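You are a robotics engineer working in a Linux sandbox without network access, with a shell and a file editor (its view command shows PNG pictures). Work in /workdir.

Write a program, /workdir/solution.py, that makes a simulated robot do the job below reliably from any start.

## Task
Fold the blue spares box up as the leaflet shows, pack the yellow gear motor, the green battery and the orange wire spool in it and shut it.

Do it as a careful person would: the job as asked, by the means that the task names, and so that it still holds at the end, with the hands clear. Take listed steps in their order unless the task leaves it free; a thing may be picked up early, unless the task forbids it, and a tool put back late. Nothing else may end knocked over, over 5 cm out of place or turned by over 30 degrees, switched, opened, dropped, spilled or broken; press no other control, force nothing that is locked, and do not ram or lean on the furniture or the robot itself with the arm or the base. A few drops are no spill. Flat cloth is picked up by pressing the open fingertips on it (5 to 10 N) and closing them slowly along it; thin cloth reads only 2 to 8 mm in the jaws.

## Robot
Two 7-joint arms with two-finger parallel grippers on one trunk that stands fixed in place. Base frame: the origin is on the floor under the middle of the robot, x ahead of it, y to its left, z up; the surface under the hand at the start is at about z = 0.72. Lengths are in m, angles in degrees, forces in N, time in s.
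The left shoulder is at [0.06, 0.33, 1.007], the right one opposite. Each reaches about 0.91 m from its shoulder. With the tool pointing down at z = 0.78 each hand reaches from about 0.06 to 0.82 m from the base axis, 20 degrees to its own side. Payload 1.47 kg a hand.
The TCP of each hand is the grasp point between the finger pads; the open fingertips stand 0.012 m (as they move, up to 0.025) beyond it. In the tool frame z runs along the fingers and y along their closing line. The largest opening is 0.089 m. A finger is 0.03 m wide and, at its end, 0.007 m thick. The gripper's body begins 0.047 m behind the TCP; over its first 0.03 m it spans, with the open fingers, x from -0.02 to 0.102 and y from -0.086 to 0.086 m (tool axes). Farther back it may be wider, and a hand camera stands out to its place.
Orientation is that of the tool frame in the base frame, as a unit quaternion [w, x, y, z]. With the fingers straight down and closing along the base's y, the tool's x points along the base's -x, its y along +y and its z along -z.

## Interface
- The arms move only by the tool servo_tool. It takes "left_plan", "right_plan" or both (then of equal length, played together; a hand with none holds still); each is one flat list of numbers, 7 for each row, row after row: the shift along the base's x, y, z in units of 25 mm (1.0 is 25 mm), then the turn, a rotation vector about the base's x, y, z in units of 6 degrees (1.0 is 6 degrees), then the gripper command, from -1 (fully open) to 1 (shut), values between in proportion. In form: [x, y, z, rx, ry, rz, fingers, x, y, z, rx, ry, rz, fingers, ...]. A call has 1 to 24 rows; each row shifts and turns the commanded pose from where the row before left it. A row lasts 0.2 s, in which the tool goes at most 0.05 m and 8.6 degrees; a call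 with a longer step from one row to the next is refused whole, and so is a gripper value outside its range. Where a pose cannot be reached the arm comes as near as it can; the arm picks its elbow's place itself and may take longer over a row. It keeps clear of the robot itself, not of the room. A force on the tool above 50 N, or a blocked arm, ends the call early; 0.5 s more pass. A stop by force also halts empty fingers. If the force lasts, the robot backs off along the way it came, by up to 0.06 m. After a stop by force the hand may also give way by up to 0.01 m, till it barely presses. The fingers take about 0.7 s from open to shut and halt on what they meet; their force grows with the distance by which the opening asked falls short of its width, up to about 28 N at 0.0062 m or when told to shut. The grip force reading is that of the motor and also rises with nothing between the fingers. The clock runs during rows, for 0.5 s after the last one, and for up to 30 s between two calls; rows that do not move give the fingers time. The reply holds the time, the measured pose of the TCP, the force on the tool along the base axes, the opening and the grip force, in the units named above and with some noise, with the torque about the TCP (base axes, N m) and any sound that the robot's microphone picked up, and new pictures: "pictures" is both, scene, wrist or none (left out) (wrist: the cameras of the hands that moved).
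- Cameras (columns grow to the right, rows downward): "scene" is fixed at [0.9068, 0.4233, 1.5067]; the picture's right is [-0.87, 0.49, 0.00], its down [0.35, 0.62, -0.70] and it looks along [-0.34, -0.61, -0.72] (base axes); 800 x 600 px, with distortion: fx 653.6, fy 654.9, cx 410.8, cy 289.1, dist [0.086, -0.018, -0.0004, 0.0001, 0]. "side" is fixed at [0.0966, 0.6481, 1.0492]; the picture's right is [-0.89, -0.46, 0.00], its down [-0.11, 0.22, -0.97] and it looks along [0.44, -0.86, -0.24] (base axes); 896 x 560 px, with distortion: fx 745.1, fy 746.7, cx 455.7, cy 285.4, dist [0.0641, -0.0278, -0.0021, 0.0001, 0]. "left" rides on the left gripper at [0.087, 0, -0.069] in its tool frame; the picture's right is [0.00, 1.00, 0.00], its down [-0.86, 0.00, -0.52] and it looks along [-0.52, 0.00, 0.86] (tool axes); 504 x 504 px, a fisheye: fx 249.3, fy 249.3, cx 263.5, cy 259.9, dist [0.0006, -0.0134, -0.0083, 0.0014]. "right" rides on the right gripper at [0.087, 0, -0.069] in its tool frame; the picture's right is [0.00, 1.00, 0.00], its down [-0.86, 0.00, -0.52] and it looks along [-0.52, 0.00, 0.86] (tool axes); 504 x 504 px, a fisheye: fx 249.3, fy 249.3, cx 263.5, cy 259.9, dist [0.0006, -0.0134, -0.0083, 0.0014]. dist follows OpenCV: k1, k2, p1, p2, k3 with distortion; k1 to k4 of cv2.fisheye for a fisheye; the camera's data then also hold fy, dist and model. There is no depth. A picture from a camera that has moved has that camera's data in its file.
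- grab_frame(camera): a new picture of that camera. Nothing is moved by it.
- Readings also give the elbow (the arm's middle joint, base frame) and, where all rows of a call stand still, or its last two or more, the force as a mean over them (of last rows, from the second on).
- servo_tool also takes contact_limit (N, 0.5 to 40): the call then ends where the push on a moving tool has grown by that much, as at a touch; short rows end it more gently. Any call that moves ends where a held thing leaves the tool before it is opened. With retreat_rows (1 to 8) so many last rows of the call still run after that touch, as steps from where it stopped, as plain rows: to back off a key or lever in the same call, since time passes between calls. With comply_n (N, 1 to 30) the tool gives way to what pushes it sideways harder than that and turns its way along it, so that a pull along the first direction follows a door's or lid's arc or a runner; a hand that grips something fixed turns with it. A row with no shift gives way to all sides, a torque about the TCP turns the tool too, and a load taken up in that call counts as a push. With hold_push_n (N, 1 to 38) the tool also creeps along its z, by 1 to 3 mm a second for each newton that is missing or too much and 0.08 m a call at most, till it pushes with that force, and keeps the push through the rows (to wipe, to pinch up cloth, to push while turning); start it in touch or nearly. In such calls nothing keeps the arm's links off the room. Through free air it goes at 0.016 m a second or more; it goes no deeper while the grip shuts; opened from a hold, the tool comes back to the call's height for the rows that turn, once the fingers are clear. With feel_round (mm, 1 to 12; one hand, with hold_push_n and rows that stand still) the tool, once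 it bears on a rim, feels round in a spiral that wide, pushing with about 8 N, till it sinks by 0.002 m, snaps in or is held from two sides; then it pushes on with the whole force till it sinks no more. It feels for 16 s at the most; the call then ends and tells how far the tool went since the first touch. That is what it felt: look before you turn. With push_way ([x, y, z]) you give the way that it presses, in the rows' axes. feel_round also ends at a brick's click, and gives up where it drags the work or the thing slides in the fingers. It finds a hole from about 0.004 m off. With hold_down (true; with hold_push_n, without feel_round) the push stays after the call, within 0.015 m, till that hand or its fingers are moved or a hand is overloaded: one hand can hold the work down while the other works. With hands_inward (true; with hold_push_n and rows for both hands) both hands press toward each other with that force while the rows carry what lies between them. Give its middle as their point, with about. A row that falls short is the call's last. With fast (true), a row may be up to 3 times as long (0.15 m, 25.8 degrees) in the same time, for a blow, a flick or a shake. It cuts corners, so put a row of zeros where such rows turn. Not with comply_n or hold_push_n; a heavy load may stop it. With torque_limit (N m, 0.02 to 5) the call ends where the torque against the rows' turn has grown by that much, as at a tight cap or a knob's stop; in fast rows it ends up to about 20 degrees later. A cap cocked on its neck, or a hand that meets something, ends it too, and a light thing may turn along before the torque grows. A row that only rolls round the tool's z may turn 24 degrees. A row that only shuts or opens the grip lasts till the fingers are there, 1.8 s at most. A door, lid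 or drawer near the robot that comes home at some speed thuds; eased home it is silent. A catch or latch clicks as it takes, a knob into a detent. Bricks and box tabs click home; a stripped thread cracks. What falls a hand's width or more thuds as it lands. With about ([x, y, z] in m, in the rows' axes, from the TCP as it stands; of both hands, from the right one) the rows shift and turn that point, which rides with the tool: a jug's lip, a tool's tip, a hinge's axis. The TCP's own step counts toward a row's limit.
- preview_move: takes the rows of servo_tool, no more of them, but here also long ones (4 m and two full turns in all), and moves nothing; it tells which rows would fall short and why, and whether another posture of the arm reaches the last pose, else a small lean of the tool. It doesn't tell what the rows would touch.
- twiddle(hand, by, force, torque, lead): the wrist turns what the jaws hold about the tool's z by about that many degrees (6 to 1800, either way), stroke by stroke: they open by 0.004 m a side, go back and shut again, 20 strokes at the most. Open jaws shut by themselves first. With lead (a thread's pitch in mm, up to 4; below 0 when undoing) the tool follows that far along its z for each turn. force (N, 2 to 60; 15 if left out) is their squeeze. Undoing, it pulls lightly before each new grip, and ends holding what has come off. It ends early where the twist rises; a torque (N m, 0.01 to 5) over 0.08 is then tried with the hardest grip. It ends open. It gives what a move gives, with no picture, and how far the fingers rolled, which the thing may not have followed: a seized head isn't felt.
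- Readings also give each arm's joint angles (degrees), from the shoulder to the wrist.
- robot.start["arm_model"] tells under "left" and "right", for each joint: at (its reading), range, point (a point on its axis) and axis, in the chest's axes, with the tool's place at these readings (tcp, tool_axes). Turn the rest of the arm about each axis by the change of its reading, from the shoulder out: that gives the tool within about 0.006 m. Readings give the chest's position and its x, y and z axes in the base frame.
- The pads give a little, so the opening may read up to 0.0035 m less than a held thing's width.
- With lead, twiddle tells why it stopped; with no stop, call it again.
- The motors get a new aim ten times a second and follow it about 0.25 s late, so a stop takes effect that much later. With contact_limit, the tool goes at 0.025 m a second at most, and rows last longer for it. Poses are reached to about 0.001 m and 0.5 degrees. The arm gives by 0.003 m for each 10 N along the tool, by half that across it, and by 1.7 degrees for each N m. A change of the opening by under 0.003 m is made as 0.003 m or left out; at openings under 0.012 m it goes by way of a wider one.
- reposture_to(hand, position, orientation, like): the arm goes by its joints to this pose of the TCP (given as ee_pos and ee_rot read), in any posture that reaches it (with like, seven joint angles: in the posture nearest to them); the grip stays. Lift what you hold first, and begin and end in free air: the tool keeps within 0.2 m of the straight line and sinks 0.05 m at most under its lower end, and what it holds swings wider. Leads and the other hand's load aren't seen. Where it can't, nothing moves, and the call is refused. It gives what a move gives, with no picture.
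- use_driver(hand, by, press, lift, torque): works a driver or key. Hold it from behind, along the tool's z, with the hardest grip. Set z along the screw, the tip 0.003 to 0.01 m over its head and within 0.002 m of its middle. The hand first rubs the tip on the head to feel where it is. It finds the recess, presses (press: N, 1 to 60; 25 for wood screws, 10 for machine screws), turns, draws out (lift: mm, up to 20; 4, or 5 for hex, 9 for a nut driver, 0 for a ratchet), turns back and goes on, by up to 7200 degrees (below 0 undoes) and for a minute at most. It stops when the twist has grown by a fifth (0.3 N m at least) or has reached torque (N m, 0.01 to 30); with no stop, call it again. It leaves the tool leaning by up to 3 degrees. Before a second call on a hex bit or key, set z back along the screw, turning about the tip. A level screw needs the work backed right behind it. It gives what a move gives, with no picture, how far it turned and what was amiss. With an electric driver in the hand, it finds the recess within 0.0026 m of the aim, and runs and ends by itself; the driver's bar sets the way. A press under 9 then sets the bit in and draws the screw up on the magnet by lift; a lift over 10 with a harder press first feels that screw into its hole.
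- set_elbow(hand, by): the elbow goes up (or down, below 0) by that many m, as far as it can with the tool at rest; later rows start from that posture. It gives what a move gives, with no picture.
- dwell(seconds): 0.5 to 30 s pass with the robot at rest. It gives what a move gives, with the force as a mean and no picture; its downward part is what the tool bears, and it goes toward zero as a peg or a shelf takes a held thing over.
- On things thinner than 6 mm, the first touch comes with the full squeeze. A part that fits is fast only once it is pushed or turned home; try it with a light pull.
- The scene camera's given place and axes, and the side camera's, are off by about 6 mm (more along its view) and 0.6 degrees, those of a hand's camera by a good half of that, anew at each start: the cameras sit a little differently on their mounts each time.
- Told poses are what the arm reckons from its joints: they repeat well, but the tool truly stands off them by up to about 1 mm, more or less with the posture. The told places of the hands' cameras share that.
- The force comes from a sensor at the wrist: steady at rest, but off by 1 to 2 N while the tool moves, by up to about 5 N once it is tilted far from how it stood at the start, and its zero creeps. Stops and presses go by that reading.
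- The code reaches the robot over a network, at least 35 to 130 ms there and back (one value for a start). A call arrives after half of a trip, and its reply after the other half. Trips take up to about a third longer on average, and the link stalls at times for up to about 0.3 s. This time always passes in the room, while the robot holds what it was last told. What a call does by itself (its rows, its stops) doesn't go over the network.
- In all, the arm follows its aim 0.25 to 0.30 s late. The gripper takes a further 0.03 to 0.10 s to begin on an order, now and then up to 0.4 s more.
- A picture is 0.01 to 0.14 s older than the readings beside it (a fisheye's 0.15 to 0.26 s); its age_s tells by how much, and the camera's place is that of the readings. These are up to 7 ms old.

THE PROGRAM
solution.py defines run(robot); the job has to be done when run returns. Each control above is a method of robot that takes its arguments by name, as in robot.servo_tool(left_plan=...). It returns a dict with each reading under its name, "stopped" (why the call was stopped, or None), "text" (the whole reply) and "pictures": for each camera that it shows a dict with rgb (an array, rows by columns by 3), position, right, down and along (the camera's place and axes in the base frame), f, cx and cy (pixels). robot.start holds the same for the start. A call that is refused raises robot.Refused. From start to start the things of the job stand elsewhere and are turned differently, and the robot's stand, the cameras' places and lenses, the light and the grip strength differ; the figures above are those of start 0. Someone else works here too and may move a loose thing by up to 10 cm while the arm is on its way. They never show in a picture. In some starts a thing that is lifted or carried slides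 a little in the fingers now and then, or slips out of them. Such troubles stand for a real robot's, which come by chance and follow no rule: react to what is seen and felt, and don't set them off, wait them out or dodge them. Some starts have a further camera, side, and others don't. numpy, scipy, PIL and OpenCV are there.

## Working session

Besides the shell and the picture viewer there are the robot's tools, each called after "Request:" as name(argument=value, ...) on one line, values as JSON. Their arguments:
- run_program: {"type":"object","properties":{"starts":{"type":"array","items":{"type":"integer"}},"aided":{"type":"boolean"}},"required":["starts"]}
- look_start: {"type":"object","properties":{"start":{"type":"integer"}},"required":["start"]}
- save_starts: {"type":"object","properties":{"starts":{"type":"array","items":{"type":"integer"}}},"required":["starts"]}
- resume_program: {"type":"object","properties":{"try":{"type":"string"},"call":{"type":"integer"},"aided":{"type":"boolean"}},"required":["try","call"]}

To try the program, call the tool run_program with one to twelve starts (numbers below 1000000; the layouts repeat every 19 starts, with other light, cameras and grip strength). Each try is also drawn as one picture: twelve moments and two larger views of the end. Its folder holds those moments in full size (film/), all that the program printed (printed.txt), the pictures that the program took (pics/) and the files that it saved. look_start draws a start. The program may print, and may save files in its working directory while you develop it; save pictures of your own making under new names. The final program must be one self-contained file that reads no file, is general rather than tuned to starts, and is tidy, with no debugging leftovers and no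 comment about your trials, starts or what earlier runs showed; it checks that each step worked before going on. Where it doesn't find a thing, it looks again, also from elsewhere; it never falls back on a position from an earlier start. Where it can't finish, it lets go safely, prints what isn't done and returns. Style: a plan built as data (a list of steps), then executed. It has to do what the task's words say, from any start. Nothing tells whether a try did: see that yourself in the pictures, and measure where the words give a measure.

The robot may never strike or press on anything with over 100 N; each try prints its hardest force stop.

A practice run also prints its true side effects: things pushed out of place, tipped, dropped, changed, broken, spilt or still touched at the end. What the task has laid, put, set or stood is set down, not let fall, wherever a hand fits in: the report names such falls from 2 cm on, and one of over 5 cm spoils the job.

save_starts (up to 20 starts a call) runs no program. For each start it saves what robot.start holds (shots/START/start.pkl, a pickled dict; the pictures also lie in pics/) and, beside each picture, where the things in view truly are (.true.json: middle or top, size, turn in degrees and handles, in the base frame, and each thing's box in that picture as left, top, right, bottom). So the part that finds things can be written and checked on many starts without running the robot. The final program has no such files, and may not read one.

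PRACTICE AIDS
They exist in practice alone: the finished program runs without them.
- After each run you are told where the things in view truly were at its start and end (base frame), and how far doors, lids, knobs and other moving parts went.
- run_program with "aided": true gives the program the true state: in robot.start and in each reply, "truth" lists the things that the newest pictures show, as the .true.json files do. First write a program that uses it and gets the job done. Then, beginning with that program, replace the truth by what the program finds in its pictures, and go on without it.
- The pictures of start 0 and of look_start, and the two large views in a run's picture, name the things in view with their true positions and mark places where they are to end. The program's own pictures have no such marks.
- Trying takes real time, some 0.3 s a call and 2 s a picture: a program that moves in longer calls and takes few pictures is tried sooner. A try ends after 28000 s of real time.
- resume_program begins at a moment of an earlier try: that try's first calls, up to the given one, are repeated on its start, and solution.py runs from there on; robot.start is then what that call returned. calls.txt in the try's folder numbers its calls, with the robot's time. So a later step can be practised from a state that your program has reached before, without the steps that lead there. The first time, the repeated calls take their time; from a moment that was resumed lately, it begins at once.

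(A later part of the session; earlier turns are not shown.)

```bash
cd /workdir; cat src/d_arms.py src/e_choosing.py src/f_job.py
```

```text
# ---------------------------------------------------------------- the arms

SHOULDER = {'left': np.array([60.0, 330, 1007]), 'right': np.array([60.0, -330, 1007])}
OTHER = {'left': 'right', 'right': 'left'}
TIP = 24.3
WIDE = 88.8
UPPER_ARM, FOREARM, WRIST_OFFSET, HAND_LENGTH = 297.7, 351.2, 76.0, 247.0 + TIP

# Balls (x, y, z, radius) that cover a shut hand, in its own frame.
HAND_BALLS = np.array([
    (0, 0, -16, 16), (0, 0, -48, 26), (0, 27, -74, 26), (0, -27, -74, 26), (0, 18, -108, 36),
    (0, -18, -108, 36), (-45, 0, -115, 22), (-45, 0, -140, 22), (94, 0, -105, 32), (65, 0, -140, 28),
    (0, 0, -145, 50), (0, 0, -190, 48), (0, 0, -235, 48), (0, 0, -275, 50)], float)
ARM_RADII = np.r_[HAND_BALLS[:, 3], 55, 50, 50, 50, 50, 55, 62, 62]


def posture(side, poses):
    """Elbow-up postures for a stack of poses: joint angles, reach to spare and the covering balls' centres."""
    along, camera = poses[..., :3, 2], poses[..., :3, 0]
    flange = poses[..., :3, 3] - HAND_LENGTH * along - SHOULDER[side]
    forearm = unit(flange)
    for _ in range(4):
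        outward = unit(forearm - dot(forearm, along)[..., None] * along)
        wrist = flange - WRIST_OFFSET * outward
        ahead, span = unit(wrist * (1, 1, 0)), norm(wrist)
        slope = bearing(wrist[..., 2], dot(wrist, ahead))
        upper, lower = (slope + sign * np.degrees(np.arccos(np.clip((a * a + span ** 2 - b * b) / (2 * a * span), -1, 1)))
                        for sign, a, b in ((-1, UPPER_ARM, FOREARM), (1, FOREARM, UPPER_ARM)))
        pitch = lower + 12.75
        forearm = sin(pitch)[..., None] * ahead + cos(pitch)[..., None] * Z
    elbow = UPPER_ARM * (sin(upper)[..., None] * ahead + cos(upper)[..., None] * Z)
    level, bend = np.cross(Z, ahead), unit(np.cross(forearm, along))
    sign = 1 if side == 'right' else -1
    joints = np.stack([
        sign * bearing(ahead[..., 0], ahead[..., 1]), upper - 10.16, 0 * span, pitch - upper + 10.16,
        sign * bearing(dot(level, bend), dot(np.cross(level, bend), forearm)),
        np.degrees(np.arccos(np.clip(dot(forearm, along), -1, 1))),
        sign * bearing(dot(outward, camera), dot(np.cross(outward, camera), along))], -1)
    links = [wrist - back * forearm for back in (0, 60, 120, 180, 240, 300)] + [elbow, 0.7 * elbow]
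    balls = np.concatenate([carry(poses, HAND_BALLS[:, :3]), np.stack(links, -2) + SHOULDER[side]], -2)
    return joints, UPPER_ARM + FOREARM - span, balls


class Hand:
    """One arm. Its poses and forces are given in `frame`; `roll` tells how the hand is turned over."""

    def __init__(self, rig, side):
        self.rig, self.side = rig, side
        self.frame = self.roll = SAME
        self.zero = np.zeros(3)
        self.gap = self.opening()
        self.aim = self.held_at = self.measured()
        self.relief = None    # the opening and the poses by which the hand lets go of what it holds

    def use(self, frame=SAME, flipped=False):
        self.frame, self.roll = frame, roll_for(frame, flipped)

    def reading(self, name):
        return np.array(self.rig.reply[f'{self.side}_{name}'], float)

    def opening(self):
        return 1000 * float(self.reading('finger_gap'))

    def measured(self):
        pose = shift(*1000 * self.reading('ee_pos'))
        pose[:3, :3] = Rotation.from_quat(np.roll(self.reading('ee_rot'), -1)).as_matrix()
        return pose @ shift(z=TIP)

    def local(self, pose):
        return inv(self.frame) @ pose @ self.roll

    def point(self, corner=0):
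        """Where the fingertips' point at `corner` along the tool's x is."""
        return (self.local(self.measured()) @ shift(corner))[:3, 3]

    def push(self):
        name = 'mean force' if f'{self.side}_mean force' in self.rig.reply else 'ft_force'
        return self.reading(name)

    def tare(self):
        self.zero = self.push()

    def force(self):
        return (self.push() - self.zero) @ self.frame[:3, :3]

    def move(self, *poses, step=40, rest=0, gap=None, **options):
        """Go through the poses in straight lines. Tells whether a touch ended the way early."""
        self.gap = self.gap if gap is None else gap
        grip = 1 - 2 * self.gap / WIDE
        rows, aims, last = [], [], self.aim @ shift(z=-TIP)
        for pose in poses:
            goal = self.frame @ pose @ self.roll @ shift(z=-TIP)
            way = goal[:3, 3] - last[:3, 3]
            spin = Rotation.from_matrix(goal[:3, :3] @ last[:3, :3].T).as_rotvec(degrees=True)
            count = int(max(norm(way) / step, norm(spin) / 8) + 0.999) or 1
            for _ in range(count):
                last = shift(*way / count) @ turn(spin, 1 / count, last[:3, 3]) @ last
                rows.append([*way / count / 25, *spin / count / 6, grip])
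                aims.append(last)
        rows += [[0] * 6 + [grip]] * rest
        aims += [last] * rest
        for first in range(0, len(rows), 24):
            plan = [float(value) for row in rows[first:first + 24] for value in row]
            stopped = self.rig.call('servo_tool', **{self.side + '_plan': plan}, **options)['stopped']
            self.aim = self.measured() if stopped else aims[first:first + 24][-1] @ shift(z=TIP)
            if stopped and 'contact_limit' in options:
                return True
            if stopped:
                raise Setback(f'the {self.side} arm was stopped: {stopped}')
        return False

    def nudge(self, x=0, y=0, z=0, **options):
        return self.move(shift(x, y, z) @ self.local(self.aim), **options)

    def fly(self, pose):
        """Go through free air to a pose, in the elbow-up posture."""
        goal = self.frame @ pose @ self.roll
        like = posture(self.side, goal)[0]
        centre = goal @ shift(z=-TIP)
        stopped = self.rig.call('reposture_to', hand=self.side, position=(centre[:3, 3] / 1000).tolist(), like=like.tolist(),
                                orientation=np.roll(Rotation.from_matrix(goal[:3, :3]).as_quat(), 1).tolist())['stopped']
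        self.aim = self.measured()
        if stopped:
            raise Setback(f'the {self.side} arm was stopped: {stopped}')


def roll_for(frame, flipped):
    """The hand is the same turned by half a turn or mirrored, but for the side that its camera is on."""
    return (MIRROR_Y if np.linalg.det(frame) < 0 else SAME) @ (HALF_TURN if flipped else SAME)


class Rig:
    """The robot, with its last reply and its two hands."""

    def __init__(self, robot):
        self.robot, self.reply = robot, robot.start
        self.clicks = 0
        self.hands = {side: Hand(self, side) for side in SHOULDER}

    def call(self, control, **arguments):
        try:
            self.reply = getattr(self.robot, control)(**arguments)
        except self.robot.Refused as reason:
            raise Setback(f'{control} was refused: {reason}') from None
        self.clicks += sum(line.count('click') for line in re.findall('heard:.*', self.reply['text']))
        return self.reply

    def wait(self, seconds):
        self.call('dwell', seconds=seconds)


# ---------------------------------------------------------------- choosing hands and places

@dataclass
class Step:
    """A step of the plan. It is done in one of its `frames` on the box, which may be mirrored."""
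    name: str
    work: object
    frames: list
    way: list                                    # poses that the working hand passes
    hold: tuple = None                           # x, y and force with which the other hand holds the box down
    assist: list = None                          # poses that the other hand passes toward the end
    folds: dict = field(default_factory=dict)    # for each crease, the angle that it should keep and by how much it may miss
    part: str = None                             # what the working hand has to fetch

    def result(self, shape):
        return {**shape, **{name: angles[0] for name, angles in self.folds.items()}}


def comfort(room, side, poses):
    """How easily an arm takes each run of poses (1 with ease, 0 barely), and where its balls then are."""
    joints, spare, balls = posture(side, poses)
    elbow, pitch, roll = (joints[..., k] for k in (3, 5, 6))
    margins = [spare / 45, (170 - elbow) / 20, (pitch - 10) / 20, (168 - abs(roll)) / 20, (180 - abs(roll - roll[..., :1])) / 20,
               (room.clearance(balls[..., 0, :], room.free) - 8) / 12,
               (room.clearance(balls, room.open) - ARM_RADII)[..., 1:].min(-1) / 25,
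               (balls[..., :len(HAND_BALLS), 0] - HAND_BALLS[:, 3] - 120).min(-1) / 30,
               (balls[..., 1] - ARM_RADII - room.wall).min(-1) / 40]
    return np.min(margins, (0, -1)), balls


def least_gap(first, second):
    """Between an arm in some poses and the other arm in some poses, given by their balls."""
    radii = [np.tile(np.float32(ARM_RADII), balls.shape[-3]) for balls in (first, second)]
    a, b = (np.float32(balls.reshape(*balls.shape[:-3], len(sizes), 3)) for balls, sizes in zip((first, second), radii))
    squares = dot(a, a)[..., None] + dot(b, b)[..., None, :] - 2 * a @ np.swapaxes(b, -1, -2)
    return (np.sqrt(np.maximum(squares, 0)) - radii[0][:, None] - radii[1]).min((-1, -2))


def stands(step, shape, frame):
    """The poses in which a leaning hand can hold the box down without touching its walls."""
    poses = np.array([tool((*step.hold[:2], CARD + 2 * abs(sin(camera))), toward + camera, 30, toward, 15 * cos(camera))
                      for toward in range(0, 360, 45) for camera in range(0, 360, 90)])
    walls = np.concatenate([folded(state, np.r_[RIM[:, :3], FACES]) for state in (shape, step.result(shape))])
    balls = carry(frame @ poses @ roll_for(frame, False), HAND_BALLS[:, :3])
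    gaps = norm(balls[:, :, None] - walls[walls[:, 2] > 8]).min(-1, initial=999) - HAND_BALLS[:, 3]
    return poses[gaps.min(-1) > -3]


def choices(step, shape, room, places):
    """Each way of doing a step, with its merit, its best stand and whether its assisting hand is flipped at each place."""
    for index, frame in enumerate(step.frames):
        at = (places @ frame)[:, None]
        rolls = np.array([roll_for(frame, flipped) for flipped in (False, True)])
        way = np.array(step.way)
        holds = stands(step, shape, frame) if step.hold else None
        for side in SHOULDER:
            if step.hold:
                hold_ease, hold_balls = comfort(room, OTHER[side], (at @ holds @ rolls[0])[:, :, None])
            if step.assist:
                help_ease, help_balls = comfort(room, OTHER[side], at[:, None] @ np.array(step.assist) @ rolls[:, None])
            for flipped, roll in enumerate(rolls):
                merit, balls = comfort(room, side, at @ way @ roll)
                stand = helper_flipped = [None] * len(places)
                if step.part:
                    spot = room.parts[step.part]
                    merit = np.minimum(merit, posture(side, tool(spot))[1] / 45)
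                if step.hold:
                    ease = np.minimum(hold_ease, merit[:, None] + 0.1 * np.minimum(hold_ease, 2))
                    rows, columns = np.nonzero(ease > 0)
                    ease[rows, columns] = np.minimum(ease[rows, columns], least_gap(balls[rows], hold_balls[rows, columns]) / 25 + 0.4)
                    merit, stand = np.minimum(merit, ease.max(1)), holds[ease.argmax(1)]
                if step.assist:
                    ease = np.minimum(help_ease, least_gap(balls[:, None, -1:], help_balls) / 25 + 0.8)
                    merit, helper_flipped = np.minimum(merit, ease.max(1)), ease.argmax(1)
                yield (index, side, flipped), merit, stand, helper_flipped


def merits(steps, shape, room, places):
    """How well each step can be done at each place."""
    table = []
    for step in steps:
        table.append(np.max([merit for _, merit, _, _ in choices(step, shape, room, places)], 0))
        shape = step.result(shape)
    return np.clip(table, -1, 1)


def plan_slide(steps, shape, room, place, grips):
    """The grip and the places along the way that slide the box to where the steps go best, or None if it is there."""
    offsets = [20 * np.arange(min(0, (low - now) // 20), max(0, (high - now) // 20) + 1)
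               for now, low, high in zip(place[:2, 3], (room.edge + 60, -150), (620, 450))]
    places = np.array([[shift(x, y) for y in offsets[1]] for x in offsets[0]])[:, :, None] \
        @ place @ np.array([turn(Z, 7.5 * k) for k in range(48)])
    start = (np.abs(offsets[0]).argmin(), np.abs(offsets[1]).argmin(), 0)
    rim = folded(shape, RIM[::4])
    clear, resting = (np.array([room.clearance(carry(row, rim), plan).min(-1) for row in places]) for plan in (room.open, room.free))
    toll = np.where(clear > min(0, clear[start]) - 4, 1 + np.maximum(0, 5 - clear / 4) ** 2, np.inf)
    lengths = norm(np.moveaxis(np.indices((3, 3, 3)) - 1, 0, -1))

    def around(costs):
        return np.pad(np.pad(costs, ((0, 0), (0, 0), (1, 1)), 'wrap'), ((1, 1), (1, 1), (0, 0)), constant_values=np.inf)

    routes = {}
    for (index, grip), side, flipped in itertools.product(enumerate(grips), SHOULDER, (0, 1)):
        poses = (places @ grip @ roll_for(grip, flipped))[..., None, :, :]
        if comfort(room, side, poses[start])[0] > 0:
            ease = np.array([comfort(room, side, row)[0] for row in poses])
            price = np.where(ease > 0, toll + 4 * np.maximum(0, 1 - ease), np.inf)
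            costs = np.full(toll.shape, np.inf)
            costs[start] = 0
            for _ in range(60):
                costs = np.minimum(costs, price + ndimage.grey_erosion(around(costs), structure=-lengths)[1:-1, 1:-1, 1:-1])
            routes[index, side, flipped] = costs
    if not routes:
        return None
    cost = np.min(list(routes.values()), 0)
    nodes = np.argwhere((resting > 8) & np.isfinite(cost))
    nodes = np.r_[[start], nodes[((nodes - start) % 2 == 0).all(1)]]
    for chosen, count in (([steps[0], *steps[-1:0:-4]], 120), (steps, 1)):
        table = merits(chosen, shape, room, places[tuple(nodes.T)])
        effort = cost[tuple(nodes.T)]
        ranking = 1.5 * table[0] + table.min(0) + table.mean(0) - 0.001 * effort - 0.2 * (effort > 0)
        nodes = nodes[np.argsort(-ranking)[:count]]
    node = tuple(nodes[0])
    grip = min(routes, key=lambda key: routes[key][node])
    path, costs = [], around(routes[grip])
    while node != start:
        path.insert(0, places[node])
        i, j, k = node
        move = np.unravel_index((costs[i:i + 3, j:j + 3, k:k + 3] + lengths + 1e9 * (lengths == 0)).argmin(), (3, 3, 3))
        node = (i + move[0] - 1, j + move[1] - 1, (k + move[2] - 1) % 48)
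    return (*grip, path) if path else None


# ---------------------------------------------------------------- the job

class Job:
    """What is known about the box, and the looks and moves that all steps share."""

    def __init__(self, robot):
        self.rig = Rig(robot)
        self.hands = self.rig.hands
        self.cameras = {name: Camera() for name in ('scene', 'left', 'right')}
        self.place, self.shape, self.room = shift(450, 50, 720), {}, None
        self.packed = []

    def view(self, name):
        return View(self.cameras[name], self.rig.robot.grab_frame(camera=name)['pictures'][name])

    def middle(self):
        points = carry(self.place, folded(self.shape, RIM))
        return np.r_[(points.min(0) + points.max(0))[:2] / 2, self.place[2, 3]]

    def hover_height(self):
        return max(110, folded(self.shape, RIM)[:, 2].max() + 60)

    def withdraw(self, hand):
        """Let go and rise clear of the box."""
        hand.use()
        if hand.relief:
            gap, poses, hand.relief = *hand.relief, None
            if gap:
                hand.move(rest=3, gap=gap)
            hand.move(*poses, step=10)
        rise = self.place[2, 3] + self.hover_height() - hand.measured()[2, 3]
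        if rise > 5:
            hand.nudge(z=rise, step=30, rest=1)
        hand.aim = hand.measured()

    def park(self, hand, away=330):
        """Wait beside the box, looking at it. A wall may be close on the right."""
        self.withdraw(hand)
        x, y, table = self.middle()
        sign = np.sign(SHOULDER[hand.side][1])
        pose = tool((np.clip(x - 20, 330, 420), np.clip(y + sign * away, -310, 580), table + 250), 0, 22, sign * 90)
        if norm(hand.aim[:3, 3] - pose[:3, 3]) > 30:
            hand.fly(pose)

    def survey(self):
        """Find the flat blank, feel the table's height, set the cameras right by the blank and map the table."""
        for hand in self.hands.values():
            hand.move(rest=1, gap=0)
            self.park(hand)
        self.place = search([self.view(name) for name in self.cameras], {}, self.place[2, 3], range(0, 360, 5))
        for hand in self.hands.values():
            self.park(hand)
        views, middle = [self.view(name) for name in self.cameras], self.middle()
        nearest = min(SHOULDER, key=lambda side: norm(middle - SHOULDER[side]))
        for side, hand in self.hands.items():
            ahead = bearing(*(middle - SHOULDER[side])[:2])
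            for x, y, camera in ((0, 0, -90), (0, -150, 0), (0, 150, 0), (0, 0, 90)):
                pose = tool(middle + (x, y, 215), ahead + camera, corner=87)
                out = (pose[:3, 3] - SHOULDER[side]) * (1, 1, 0)
                hand.fly(shift(*-unit(out) * max(0, norm(out) - 590)) @ pose)
                hand.move(rest=1)
                views.append(self.view(side))
            if side == nearest:
                hand.move(tool(middle + 30 * Z, ahead + 90), rest=2)
                if not hand.nudge(z=-55, step=3, contact_limit=4):
                    raise Setback('no table was felt under the blank')
                table = hand.point()[2] - CARD
            self.park(hand)
        self.place = search(views, {}, table, range(0, 360, 3))
        self.place = fit(views, self.place, {}, cameras=list(self.cameras.values()), reaches=(12, 8, 5, 3, 2, 2))[0]
        if not all(self.matches([view], self.place, {}, 0) for view in views) or not self.matches(views, self.place, {}, 1000):
            self.cameras = {name: Camera() for name in self.cameras}
            raise Setback('the pictures do not agree on where the blank lies')
        self.room = Room(views, self.place)

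    def matches(self, views, place, shape, least):
        borne_out, gainsaid = agreement(views, place, shape)
        return borne_out >= least and gainsaid <= 0.3 * borne_out + 15

    def look(self, unsure=()):
        """From the sides: where the box is and how it is folded. The `unsure` creases may stand at any angle."""
        for away in (330, 420, 270):
            for hand in self.hands.values():
                self.park(hand, away)
            self.rig.wait(0.5)
            views = [self.view(name) for name in self.cameras]
            for lost in (False, True):
                place = search(views, self.shape, self.place[2, 3], range(0, 360, 4)) if lost else self.place
                place, shape = fit(views, place, self.shape, reaches=(10, 6, 4))
                for name in unsure:
                    angles = [shape[name], *range(-30 if 'ear' in name else 0, 120, 6)]
                    covered = [sum(view.overlap(place, {**shape, name: angle}) for view in views) for angle in angles]
                    shape[name] = angles[np.argmax(np.add(covered, 60 * np.eye(len(angles))[0]))]
                place, shape = fit(views, place, shape, list(shape), reaches=(5, 3, 2, 2))
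                if self.matches(views, place, shape, 120):
                    self.place, self.shape = place, shape
                    return
        raise Setback('the box is not to be made out')

    def approach(self, hand, frame, flipped, pose, gap=0):
        """Fly to above a pose, and take the box's place anew with this hand's own camera."""
        hand.use(self.place @ frame, flipped)
        hand.fly(shift(z=self.hover_height() - pose[2, 3]) @ pose)
        hand.move(rest=2, gap=gap)
        hand.tare()
        views = [self.view(hand.side)]
        place, shape = fit(views, self.place, self.shape, list(self.shape), reaches=(10, 6, 4, 2))
        if not self.matches(views, place, shape, 30):
            raise Setback('the box is not where it was')
        self.place = place
        hand.use(place @ frame, flipped)

    def descend(self, hand, pose):
        """Down to a pose that should be free, slowly from the height of the walls on."""
        hand.move(shift(z=max(0, WALL + 12 - pose[2, 3])) @ pose, step=25)
        if hand.move(pose, step=5, contact_limit=6):
            raise Setback('something is in the way')

    def hold_down(self, hand, stand, newtons):
        """Press the box on the table, giving way to the sideways force that builds up."""
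        self.descend(hand, shift(z=7) @ stand)
        if not hand.move(shift(z=-7) @ stand, step=2, contact_limit=3):
            raise Setback('the box was not felt under the holding hand')
        hand.relief = 0, [shift(z=newtons / 2.6 + 3) @ hand.aim]
        for share in (0.4, 0.75, 1, 1):
            hand.nudge(*hand.force()[:2] / 1.6 * (share > 0.4), rest=3, hold_push_n=share * newtons, hold_down=True, push_way=[0, 0, -1])
        hand.held_at = hand.measured()

    def follow(self, hand, holder):
        """Shift a hand's frame by as much as the box has slid under the holding hand."""
        hand.frame = shift(*(holder.measured() - holder.held_at)[:2, 3]) @ hand.frame
        holder.held_at = holder.measured()

    def pinch(self, hand, pose, gap):
        """Shut the fingers on a wall."""
        self.descend(hand, pose)
        hand.relief = gap, []
        hand.move(rest=5, gap=0)
        if hand.opening() > 8:
            raise Setback('the fingers did not shut on the wall')

    def slide(self, steps):
        """Take the box by a standing side and slide it to where the steps go best."""
        frames = [frame for name, frame in SIDES.items() if self.shape.get(name, 0) > 72]
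        grip = shift(z=15 * bool(self.packed)) @ SIDE_GRIP
        plan = plan_slide(steps, self.shape, self.room, self.place, [frame @ grip for frame in frames])
        if plan:
            index, side, flipped, path = plan
            hand = self.hands[side]
            self.park(self.hands[OTHER[side]], 900)
            self.approach(hand, frames[index], flipped, grip, 34)
            self.pinch(hand, grip, 34)
            poses = [inv(hand.frame) @ place @ frames[index] @ grip for place in path]
            hand.move(*[shift(z=1.5) @ pose for pose in [grip] + poses], poses[-1], step=22, rest=1)
            self.place = path[-1]
            self.withdraw(hand)
            self.look()

    def attempt(self, step, later, failed):
        """One go at a step, in the best way that has not failed yet. `failed` takes note of the way."""
        def best():
            options = [(min(merit[0], 1.5) - 0.5 * failed.count(key), key, stand[0], flipped[0])
                       for key, merit, stand, flipped in choices(step, self.shape, self.room, self.place[None])]
            return max(options, key=lambda option: option[0])

        if best()[0] < 0.6:
            self.slide([step] + later)
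        _, key, stand, helper_flipped = best()
        failed.append(key)
        index, side, flipped = key
        frame, worker, helper = step.frames[index], self.hands[side], self.hands[OTHER[side]]
        try:
            if step.hold:
                self.approach(helper, frame, False, stand)
                self.hold_down(helper, stand, step.hold[2])
            step.work(self, Crew(step, frame, worker, flipped, helper, helper_flipped))
        finally:
            for hand in (worker, helper):
                self.withdraw(hand)


@dataclass
class Crew:
    """Which hand does what in a step, and in which frame on the box."""
    step: Step
    frame: np.ndarray
    worker: Hand
    flipped: bool
    helper: Hand
    helper_flipped: bool
```

```bash
cd /workdir; cat src/g_folding.py src/i_plan.py dev/debug.py
```

```text
# ---------------------------------------------------------------- folding

def hinge(x, y, outward):
    """A frame on a crease, with x pointing out over its flap."""
    return shift(x, y) @ turn(Z, outward)


SIDES = {'right side': hinge(81.5, 0, 0), 'left side': MIRROR_X @ hinge(81.5, 0, 0)}
SIDE_GRIP = tool((0, 0, 18), 90)


def finger(out, up):
    """Upright shut fingers whose inner corner is at a place in a crease's frame."""
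    return tool((out, 0, up), 0, 1.5, 180, -15)


def behind_flap(angle, width, lever):
    """The fingers behind a flap that stands at an angle: first against its edge, then on its back."""
    c, s = cos(angle), sin(angle)
    if angle <= 90:
        return finger((width - 3) * c + 1.5 * s, max(4, 1.5 + width * s - (width - lever)))
    return finger(lever * c + 1.5 * s, 1.5 + lever * s - 1.5 * c)


def lift_edge(job, crew, width, push, top):
    """Press the fingers against the edge of a flap that lies on the table, and lift it by friction to the angle `top`."""
    hand = crew.worker
    job.descend(hand, finger(width + 8, 6))
    hand.move(rest=2)
    hand.tare()
    if not hand.move(finger(width + 8, -6), step=2, contact_limit=4):
        raise Setback('no table was felt beside the flap')
    hand.frame = shift(z=hand.point(-15)[2]) @ hand.frame
    aim, grip = np.array([width + 3.0, 0]), max(push, 9)
    for _ in range(10):
        hand.move(finger(*aim), step=3, rest=2)
        force = hand.force()[::2]
        if force[0] > grip - 1.5:
            break
        aim += -min(3.5, (grip - force[0]) / 1.5), np.clip((force[1] - 1) / 3.5, -0.7, 1)
    else:
        raise Setback('the edge of the flap was not felt')
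    pivot, angle = hand.point(-15)[::2] - (width, 0), 0
    for count in range(40):
        stride = 3 if count < 2 else 4 + width / 22
        wanted = grip if count < 2 else np.interp(angle, (25, 50), (push, max(0.4 * push, min(push, 4))))
        heading = angle + np.degrees(stride / width / 2)
        out = np.array([cos(angle), sin(angle)])
        aim += stride * np.array([-sin(heading), cos(heading)]) - out * np.clip((wanted - force @ out) / 2, -2, 2)
        hand.move(finger(*aim), step=stride / 2 + 0.1, rest=2)
        force, angle = hand.force()[::2], bearing(*hand.point(-15)[::2] - pivot)
        if norm(force) < 0.7:
            raise Setback('the fingers slipped off the edge of the flap')
        if angle > top:
            job.follow(hand, crew.helper)
            return angle
    raise Setback('the flap does not rise')


def fold_flap(job, crew, width, push, lever, most):
    """Lift a flap and bend it over to the angle `most`, from where it springs back to six tenths of that."""
    hand, (crease, *_) = crew.worker, crew.step.folds
    job.approach(hand, crew.frame, crew.flipped, crew.step.way[0])
    angle = job.shape.get(crease, 0) - 12
    if angle < 15:
        angle = lift_edge(job, crew, width, push, 45)
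    else:
        job.descend(hand, shift(6) @ behind_flap(angle, width, lever))

    def sweep(start, end):
        hand.move(*[behind_flap(a, width, lever) for a in np.linspace(start, end, int(abs(end - start) / 8) + 2)], rest=1)
        return end

    angle = sweep(angle, most + 3)
    for _ in range(5):
        job.follow(hand, crew.helper)
        corner = hand.point(-15)[::2] - (0, 1.5)
        short = most - bearing(*corner) - np.degrees(1.5 / norm(corner))
        if short < 1:
            break
        angle = sweep(angle, angle + min(8, 1.3 * short))
    job.rig.wait(7)
    sweep(angle, 0.5 * most)


def behind_ear(angle, off=0):
    """The fingers behind an ear, in a frame on its crease whose y points along the unfolded ear."""
    return tool((turn(Z, angle) @ (16 + off, 30, 9, 1))[:3], 90, 3, 0)


def fold_ear(job, crew):
    hand = crew.worker
    job.approach(hand, crew.frame, crew.flipped, crew.step.way[0])
    job.descend(hand, behind_ear(-32, 7))
    hand.move(*[behind_ear(angle) for angle in np.linspace(-32, 152, 23)], rest=1)
    job.rig.wait(6)
    hand.move(*[behind_ear(angle) for angle in np.linspace(152, 80, 9)], behind_ear(80, 3))


def square_side(job, crew):
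    """The ears push a side outward as they go in; held upright for a while, it stays so."""
    hand = crew.worker
    job.approach(hand, crew.frame, crew.flipped, SIDE_GRIP, 34)
    job.pinch(hand, shift(2) @ SIDE_GRIP, 34)
    job.rig.wait(5)


ROLL = [(36, 66), (28, 60), (20, 58), (10, 58), (2, 62), (-6, 66), (-14, 63), (-22, 56), (-30, 50), (-42, 46), (-50, 40),
        (-56, 30), (-57, 20), (-56, 12), (-55, 6), (-52, 3)]
ROLL_AT = 42


def on_wall_top(out, up):
    return tool((out, ROLL_AT + 68, up), 90, 20, 90, 15)


def lock_front(job, crew):
    """Roll the front wall over the ears, push its inner wall home, and press the tabs into their slots."""
    hand, helper = crew.worker, crew.helper
    job.approach(hand, crew.frame, crew.flipped, crew.step.way[0])
    lift_edge(job, crew, 87, 4.5, 58)
    hand.move(*[finger(*corner) for corner in ROLL], step=4, rest=2)
    aim = np.array([-47.0, 3])
    for _ in range(14):
        hand.move(finger(*aim), step=2, rest=2)
        job.follow(hand, helper)
        out, _, up = hand.point(15)
        if out > -9.5 or hand.force()[0] < -26:
            break
        aim += 3, np.clip(4.5 - up, -1, 1)
    if out < -13:
        raise Setback('the inner wall does not go home')
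    hand.relief = 0, [hand.frame @ shift(-6, 0, 10) @ inv(hand.frame) @ hand.aim]
    hand.move(rest=4, hold_push_n=20, hold_down=True, push_way=[0, 0, -1])
    job.park(helper)
    helper.use(hand.frame, crew.helper_flipped)
    out = hand.point(15)[0] + 3
    helper.fly(on_wall_top(out, job.hover_height()))
    helper.move(on_wall_top(out, 56), step=20, rest=2)
    helper.tare()
    clicks = job.rig.clicks
    helper.move(on_wall_top(out, 38), step=3, contact_limit=5)
    for _ in range(10):
        if job.rig.clicks >= clicks + 2 or helper.force()[2] > 36:
            break
        helper.nudge(z=-2.5, rest=2)
    job.withdraw(helper)
    if job.rig.clicks < clicks + 2:
        raise Setback('the tabs did not click home')


BACK = 188.2


def crease_back(job, crew):
    hand = crew.worker
    job.approach(hand, crew.frame, crew.flipped, crew.step.way[0])
    angle = lift_edge(job, crew, BACK, 3, 45)
    hand.move(*[behind_flap(a, BACK, BACK - 14) for a in np.linspace(angle, 100, 16)], rest=1)
    job.rig.wait(6)
    hand.move(*[behind_flap(a, BACK, BACK - 14) for a in np.linspace(100, 45, 10)], finger(BACK, 130), rest=1)


def on_lid(angle, off=0):
    """The fingertips on the inside of the lid, with the back wall at an angle."""
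    return tool((turn(Y, -angle, (0, 0, 1.5)) @ (75, 0, CARD + off, 1))[:3], 90)


def lay_back(job, crew):
    """Lay the lid on the table again, so that its flaps can be folded there."""
    hand, angle = crew.worker, min(job.shape['back wall'], 55)
    job.approach(hand, crew.frame, crew.flipped, on_lid(angle, 25))
    hand.move(on_lid(angle, 25), *[on_lid(a, 12 * sin(a)) for a in np.linspace(angle, 6, 8)], step=15)
    hand.move(on_lid(0, -4), step=3, contact_limit=6)
    job.rig.wait(7)


def on_wing(angle):
    return turn(X, angle, (0, 61.5, 1.5)) @ tool((77, 158, 17), 90, 35, 90)


def raise_lid(job, crew):
    """Take the lid by a wing and stand the back wall up."""
    hand, angle = crew.worker, job.shape.get('back wall', 0)
    job.approach(hand, crew.frame, crew.flipped, on_wing(angle), 24)
    job.pinch(hand, on_wing(angle), 24)
    hand.move(*[on_wing(a) for a in np.linspace(angle, 56, 12)])
    job.rig.wait(6)
    hand.move(on_wing(52), on_wing(48), rest=1)
    hand.relief = 24, [hand.aim @ shift(z=-50)]


# ---------------------------------------------------------------- the plan

def flap_step(crease, frame, width, push, lever, most, slack, hold, others=()):
    way = [finger(width + 8, 0), behind_flap(90, width, lever), behind_flap(most, width, lever)]
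    return Step(f'fold the {crease}', partial(fold_flap, width=width, push=push, lever=lever, most=most), [frame], way, hold,
                folds={crease: (0.595 * most, slack), **dict(others)})


HALVES = {'right': SAME, 'left': MIRROR_X}
ENDS = {'front': MIRROR_Y, 'back': SAME}

SIDE_STEPS = [flap_step(f'{half} side', SIDES[f'{half} side'], 40, 13, 30, 147.5, 13, (-108, 0, 30),
                        {f'{half} {end} ear': (-17, 180) for end in ENDS}) for half in HALVES]
LATER_STEPS = [
    *[Step(f'fold the {half} {end} ear in', fold_ear, [across @ along @ shift(82, 58.5)],
           [behind_ear(angle) for angle in (-32, 60, 152)], (-100, -88, 30), folds={f'{half} {end} ear': (90, 25)})
      for end, along in ENDS.items() for half, across in HALVES.items()],
    *[Step(f'square the {name}', square_side, [frame], [SIDE_GRIP], folds={name: (88, 8)}) for name, frame in SIDES.items()],
    Step('roll the front wall over and lock it', lock_front, [across @ hinge(-ROLL_AT, -61.5, -90) for across in HALVES.values()],
         [finger(95, 0), finger(-6, 66), finger(-57, 20), finger(-39, 4)], (-97, ROLL_AT - 14, 36), [on_wall_top(-6, 44)],
         {'front wall': (90, 10), 'wall top': (90, 90), 'inner wall': (90, 90)}),
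    Step('fold the back wall up', crease_back, [hinge(0, 61.5, 90)],
         [finger(BACK + 8, 0), behind_flap(45, BACK, BACK), behind_flap(100, BACK, BACK - 14)], (-62, 0, 25),
         folds={'back wall': (52, 25), 'lid': (0, 40)}),
    Step('lay the lid back', lay_back, [hinge(0, 61.5, 90)], [on_lid(55, 25), on_lid(0)], (-74, 0, 25),
         folds={'back wall': (0, 12), 'lid': (0, 12)}),
    *[flap_step(f'{half} wing', across @ hinge(77, 171, 0), 32, 15, 24, 154, 8, (-96, -4, 34)) for half, across in HALVES.items()],
    flap_step('tuck', hinge(0, 215.5, 90), 34.2, 17, 24, 100, 15, (-68, 0, 34)),
    Step('stand the back wall up', raise_lid, list(HALVES.values()), [on_wing(0), on_wing(56)], (0, 0, 25),
         folds={'back wall': (48, 22)}),
]


def perform(job, step, later):
    """Do a step and see that it worked, with a few more goes if it did not."""
    failed = []
    for _ in range(4):
        trouble = None
        try:
            job.attempt(step, later, failed)
            job.shape = step.result(job.shape)
        except Setback as setback:
            trouble = str(setback)
            job.shape = {**dict.fromkeys(step.folds, 0), **job.shape}
        job.look(list(step.folds))
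        trouble = trouble or next((f'the {name} stands at {job.shape[name]:.0f} degrees'
                                   for name, (angle, slack) in step.folds.items() if abs(job.shape[name] - angle) > slack), None)
        if not trouble:
            return
        print(f'{step.name}: {trouble}')
    raise Setback(trouble)


def find_blank(job):
    for tries_left in (2, 1, 0):
        try:
            return job.survey()
        except Setback as setback:
            print(f'find the blank: {setback}')
            if not tries_left:
                raise


def run(robot):
    job = Job(robot)
    plan = SIDE_STEPS + LATER_STEPS
    try:
        find_blank(job)
        plan[:2] = sorted(SIDE_STEPS, key=lambda step: -merits([step], {}, job.room, job.place[None]).item())
        while plan:
            perform(job, plan[0], plan[1:])
            plan.pop(0)
    except Setback as setback:
        print(f'Stopped because {setback}. Not done:', '; '.join(step.name for step in plan))

# ======== development harness (not part of the final program)
import pickle, time, os, traceback, zlib
np.set_printoptions(suppress=True,linewidth=220,precision=1)
class D: truth={}; fresh=set(); calls=0; t=0; job=None; log=[]; nlook=0; pics=[]
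def note(*a): D.log.append('%4d %5.0f '%(D.calls,D.t)+' '.join(str(x) for x in a)); open('log.txt','a').write(D.log[-1]+'\n')
def short(n): return ''.join(w[0] for w in n.split()).upper() if ' ' in n else n
def absorb(o):
    t=o.get('truth')
    if t:
        t=t['things'] if isinstance(t,dict) else t
        for x in t:
            n=x['name'].replace('blue spares box ','').replace('lid wing','wing').replace('lid flap','tuck'); D.truth[n]=x; D.fresh.add(n)
    if o.get('time_s') is not None: D.t=o['time_s']
class Spy:
    def __init__(s,r): s.r=r; s.start=r.start; s.Refused=r.Refused; absorb(r.start)
    def __getattr__(s,n):
        def f(**k):
            D.calls+=1
            try: o=getattr(s.r,n)(**k)
            except s.r.Refused as e: note('REFUSED',n,str(e)[:200]); raise
            if n!='grab_frame': D.fresh=set()
            else: D.pics.append((D.calls,k['camera']))
            absorb(o)
            for l in o['text'].split('\n'):
                if 'heard' in l or 'short' in l: note('   >>',l[:160])
            if o.get('stopped') and 'as much as was asked' not in str(o['stopped']): note('   !!',str(o['stopped'])[:140])
            if n=='servo_tool' and TRACE and D.job:
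                for h in D.job.hands.values():
                    if h.side+'_plan' in k:
                        old=D.job.rig.reply; D.job.rig.reply=o
                        open('trace.txt','a').write('%d %.1f %s %d c-%s c+%s F%s g%.1f %s\n'%(D.calls,D.t,h.side[0],len(k[h.side+'_plan'])//7,h.point(-15),h.point(15),h.force(),h.opening(),'STOP' if o['stopped'] else '')); D.job.rig.reply=old
            return o
        return f
def truth_place():
    T=D.truth
    if 'blue spares box' not in D.fresh: return None
    A=[(0,0)]; B=[T['blue spares box']['centre'][:2]]
    for k,v in {'front wall':(0,-61.5),'back wall':(0,61.5),'left side':(-81.5,0),'right side':(81.5,0)}.items():
        if k in D.fresh: A.append(v); B.append(T[k]['pivot'][:2])
    A=np.array(A,float); B=np.array(B)*1000; a=A-A.mean(0); b=B-B.mean(0)
    yaw=bearing((a*b).sum(),(a[:,0]*b[:,1]-a[:,1]*b[:,0]).sum()) if len(A)>2 else T['blue spares box']['yaw']; R=turn(Z,yaw)
    return shift(*(B.mean(0)-R[:2,:2]@A.mean(0)),720.0)@R
def xyyaw(p): return np.array([*p[:3,3],bearing(p[0,0],p[1,0])])
def err(job):
    p=truth_place(); return '' if p is None else 'err%s'%xyyaw(inv(p)@job.place)
def angles(job):
    return ' '.join('%s %.0f'%(short(n),a)+('/%.0f%s'%(D.truth[n]['now'],'' if n in D.fresh else '?') if n in D.truth else '') for n,a in job.shape.items())
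def wrapm(cls,name,after,before=None):
    f=getattr(cls,name)
    def g(s,*a,**k):
        if before: before(s,*a,**k)
        r=f(s,*a,**k); after(s,r,*a,**k); return r
    setattr(cls,name,g)
def keep(kind,job,before):
    open('looks.pkl','ab').write(pickle.dumps(dict(kind=kind,call=D.calls,pics=D.pics[-3:],before=before,place=job.place,shape=job.shape,truth={n:D.truth[n] for n in D.fresh},tplace=truth_place())))
def pre(s,*a,**k): D.before=(s.place,dict(s.shape),a if a and isinstance(a[0],list) else ())
wrapm(Job,'look',lambda s,r,*a:(note('  look',xyyaw(s.place),err(s),D.agree,angles(s)),keep('look',s,D.before)),pre)
wrapm(Job,'approach',lambda s,r,h,*a,**k:(note('  over',h.side,xyyaw(inv(D.before[0])@s.place)[[0,1,3]],err(s),D.agree,np.int32(h.reading('joint angles'))),keep('over',s,D.before)),pre)
wrapm(Job,'survey',lambda s,r:note('survey',xyyaw(s.place),err(s),D.agree,'edge',s.room.edge,'wall',s.room.wall))
_agreement=agreement
def agreement(*a): D.agree=_agreement(*a).astype(int); return D.agree
_plan_slide=plan_slide
def plan_slide(steps,shape,room,place,grips):
    t=time.time(); p=_plan_slide(steps,shape,room,place,grips)
    note('  slide',p and (p[:3],len(p[3]),xyyaw(p[3][-1]),merits(steps,shape,room,p[3][-1][None])[:,0]),'%.1fs'%(time.time()-t)); return p
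_Crew=Crew
def Crew(step,frame,worker,flipped,helper,hf):
    note('  crew',worker.side,'flip' if flipped else '','mirror' if np.linalg.det(frame)<0 else '','merit',merits([step],D.job.shape,D.job.room,D.job.place[None])[0],'hold F',helper.force() if step.hold else '')
    return _Crew(step,frame,worker,flipped,helper,hf)
class Halt(Exception): pass
_perform=perform
def perform(job,step,later):
    state={k:v for k,v in vars(job).items() if k not in('rig','hands')}
    if not os.path.exists('room.pkl'): open('room.pkl','wb').write(zlib.compress(pickle.dumps({k:(np.float16(v) if k=='to_tall' else v) for k,v in vars(job.room).items()}),1))
    state['room']=None; state['cameras']={k:vars(c) for k,c in job.cameras.items()}; state['plan']=[s.name for s in [step]+later]; state['parts']=job.room.parts
    pickle.dump(state,open('state_%d.pkl'%D.calls,'wb'))
    note('STEP',step.name)
    if step.name==STOP or D.count==MAXSTEPS: raise Halt
    D.count+=1
    _perform(job,step,later)
_print=print
def print(*a): note('PRINT',*a); _print(*a)
_run=run; _init=Job.__init__
def init(s,r): _init(s,r); D.job=s
Job.__init__=init
def run(robot):
    D.count=0; t=time.time(); spy=Spy(robot)
    try:
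        if RESUME:
            d,n=RESUME; D.calls=n; job=Job(spy); st=pickle.load(open(f'/workdir/runs/{d}/state_{n}.pkl','rb'))
            for k,c in st.pop('cameras').items(): vars(job.cameras[k]).update(c)
            names=st.pop('plan'); parts=st.pop('parts'); vars(job).update(st); job.room=Room.__new__(Room)
            vars(job.room).update(pickle.loads(zlib.decompress(open(f'/workdir/runs/{d}/room.pkl','rb').read()))); job.room.to_tall=np.float32(job.room.to_tall); job.room.parts=parts; job.room.wall=getattr(job.room,'wall',-630)
            for h in job.hands.values(): h.gap=0
            every=SIDE_STEPS+LATER_STEPS; plan=[s for s in every if s.name in names] if len(names)<len(every)-1 else [s for n in names for s in every if s.name==n]
            plan+=[s for s in every[max(i for i,s in enumerate(every) if s.name in names)+1:]]
            try:
                while plan: perform(job,plan[0],plan[1:]); plan.pop(0)
            except Setback as e: print('Stopped',e)
        else: _run(spy)
    except Halt: pass
    except Exception: note(traceback.format_exc()); _print(traceback.format_exc()[-600:])
    note('END real %.0f'%(time.time()-t))
```

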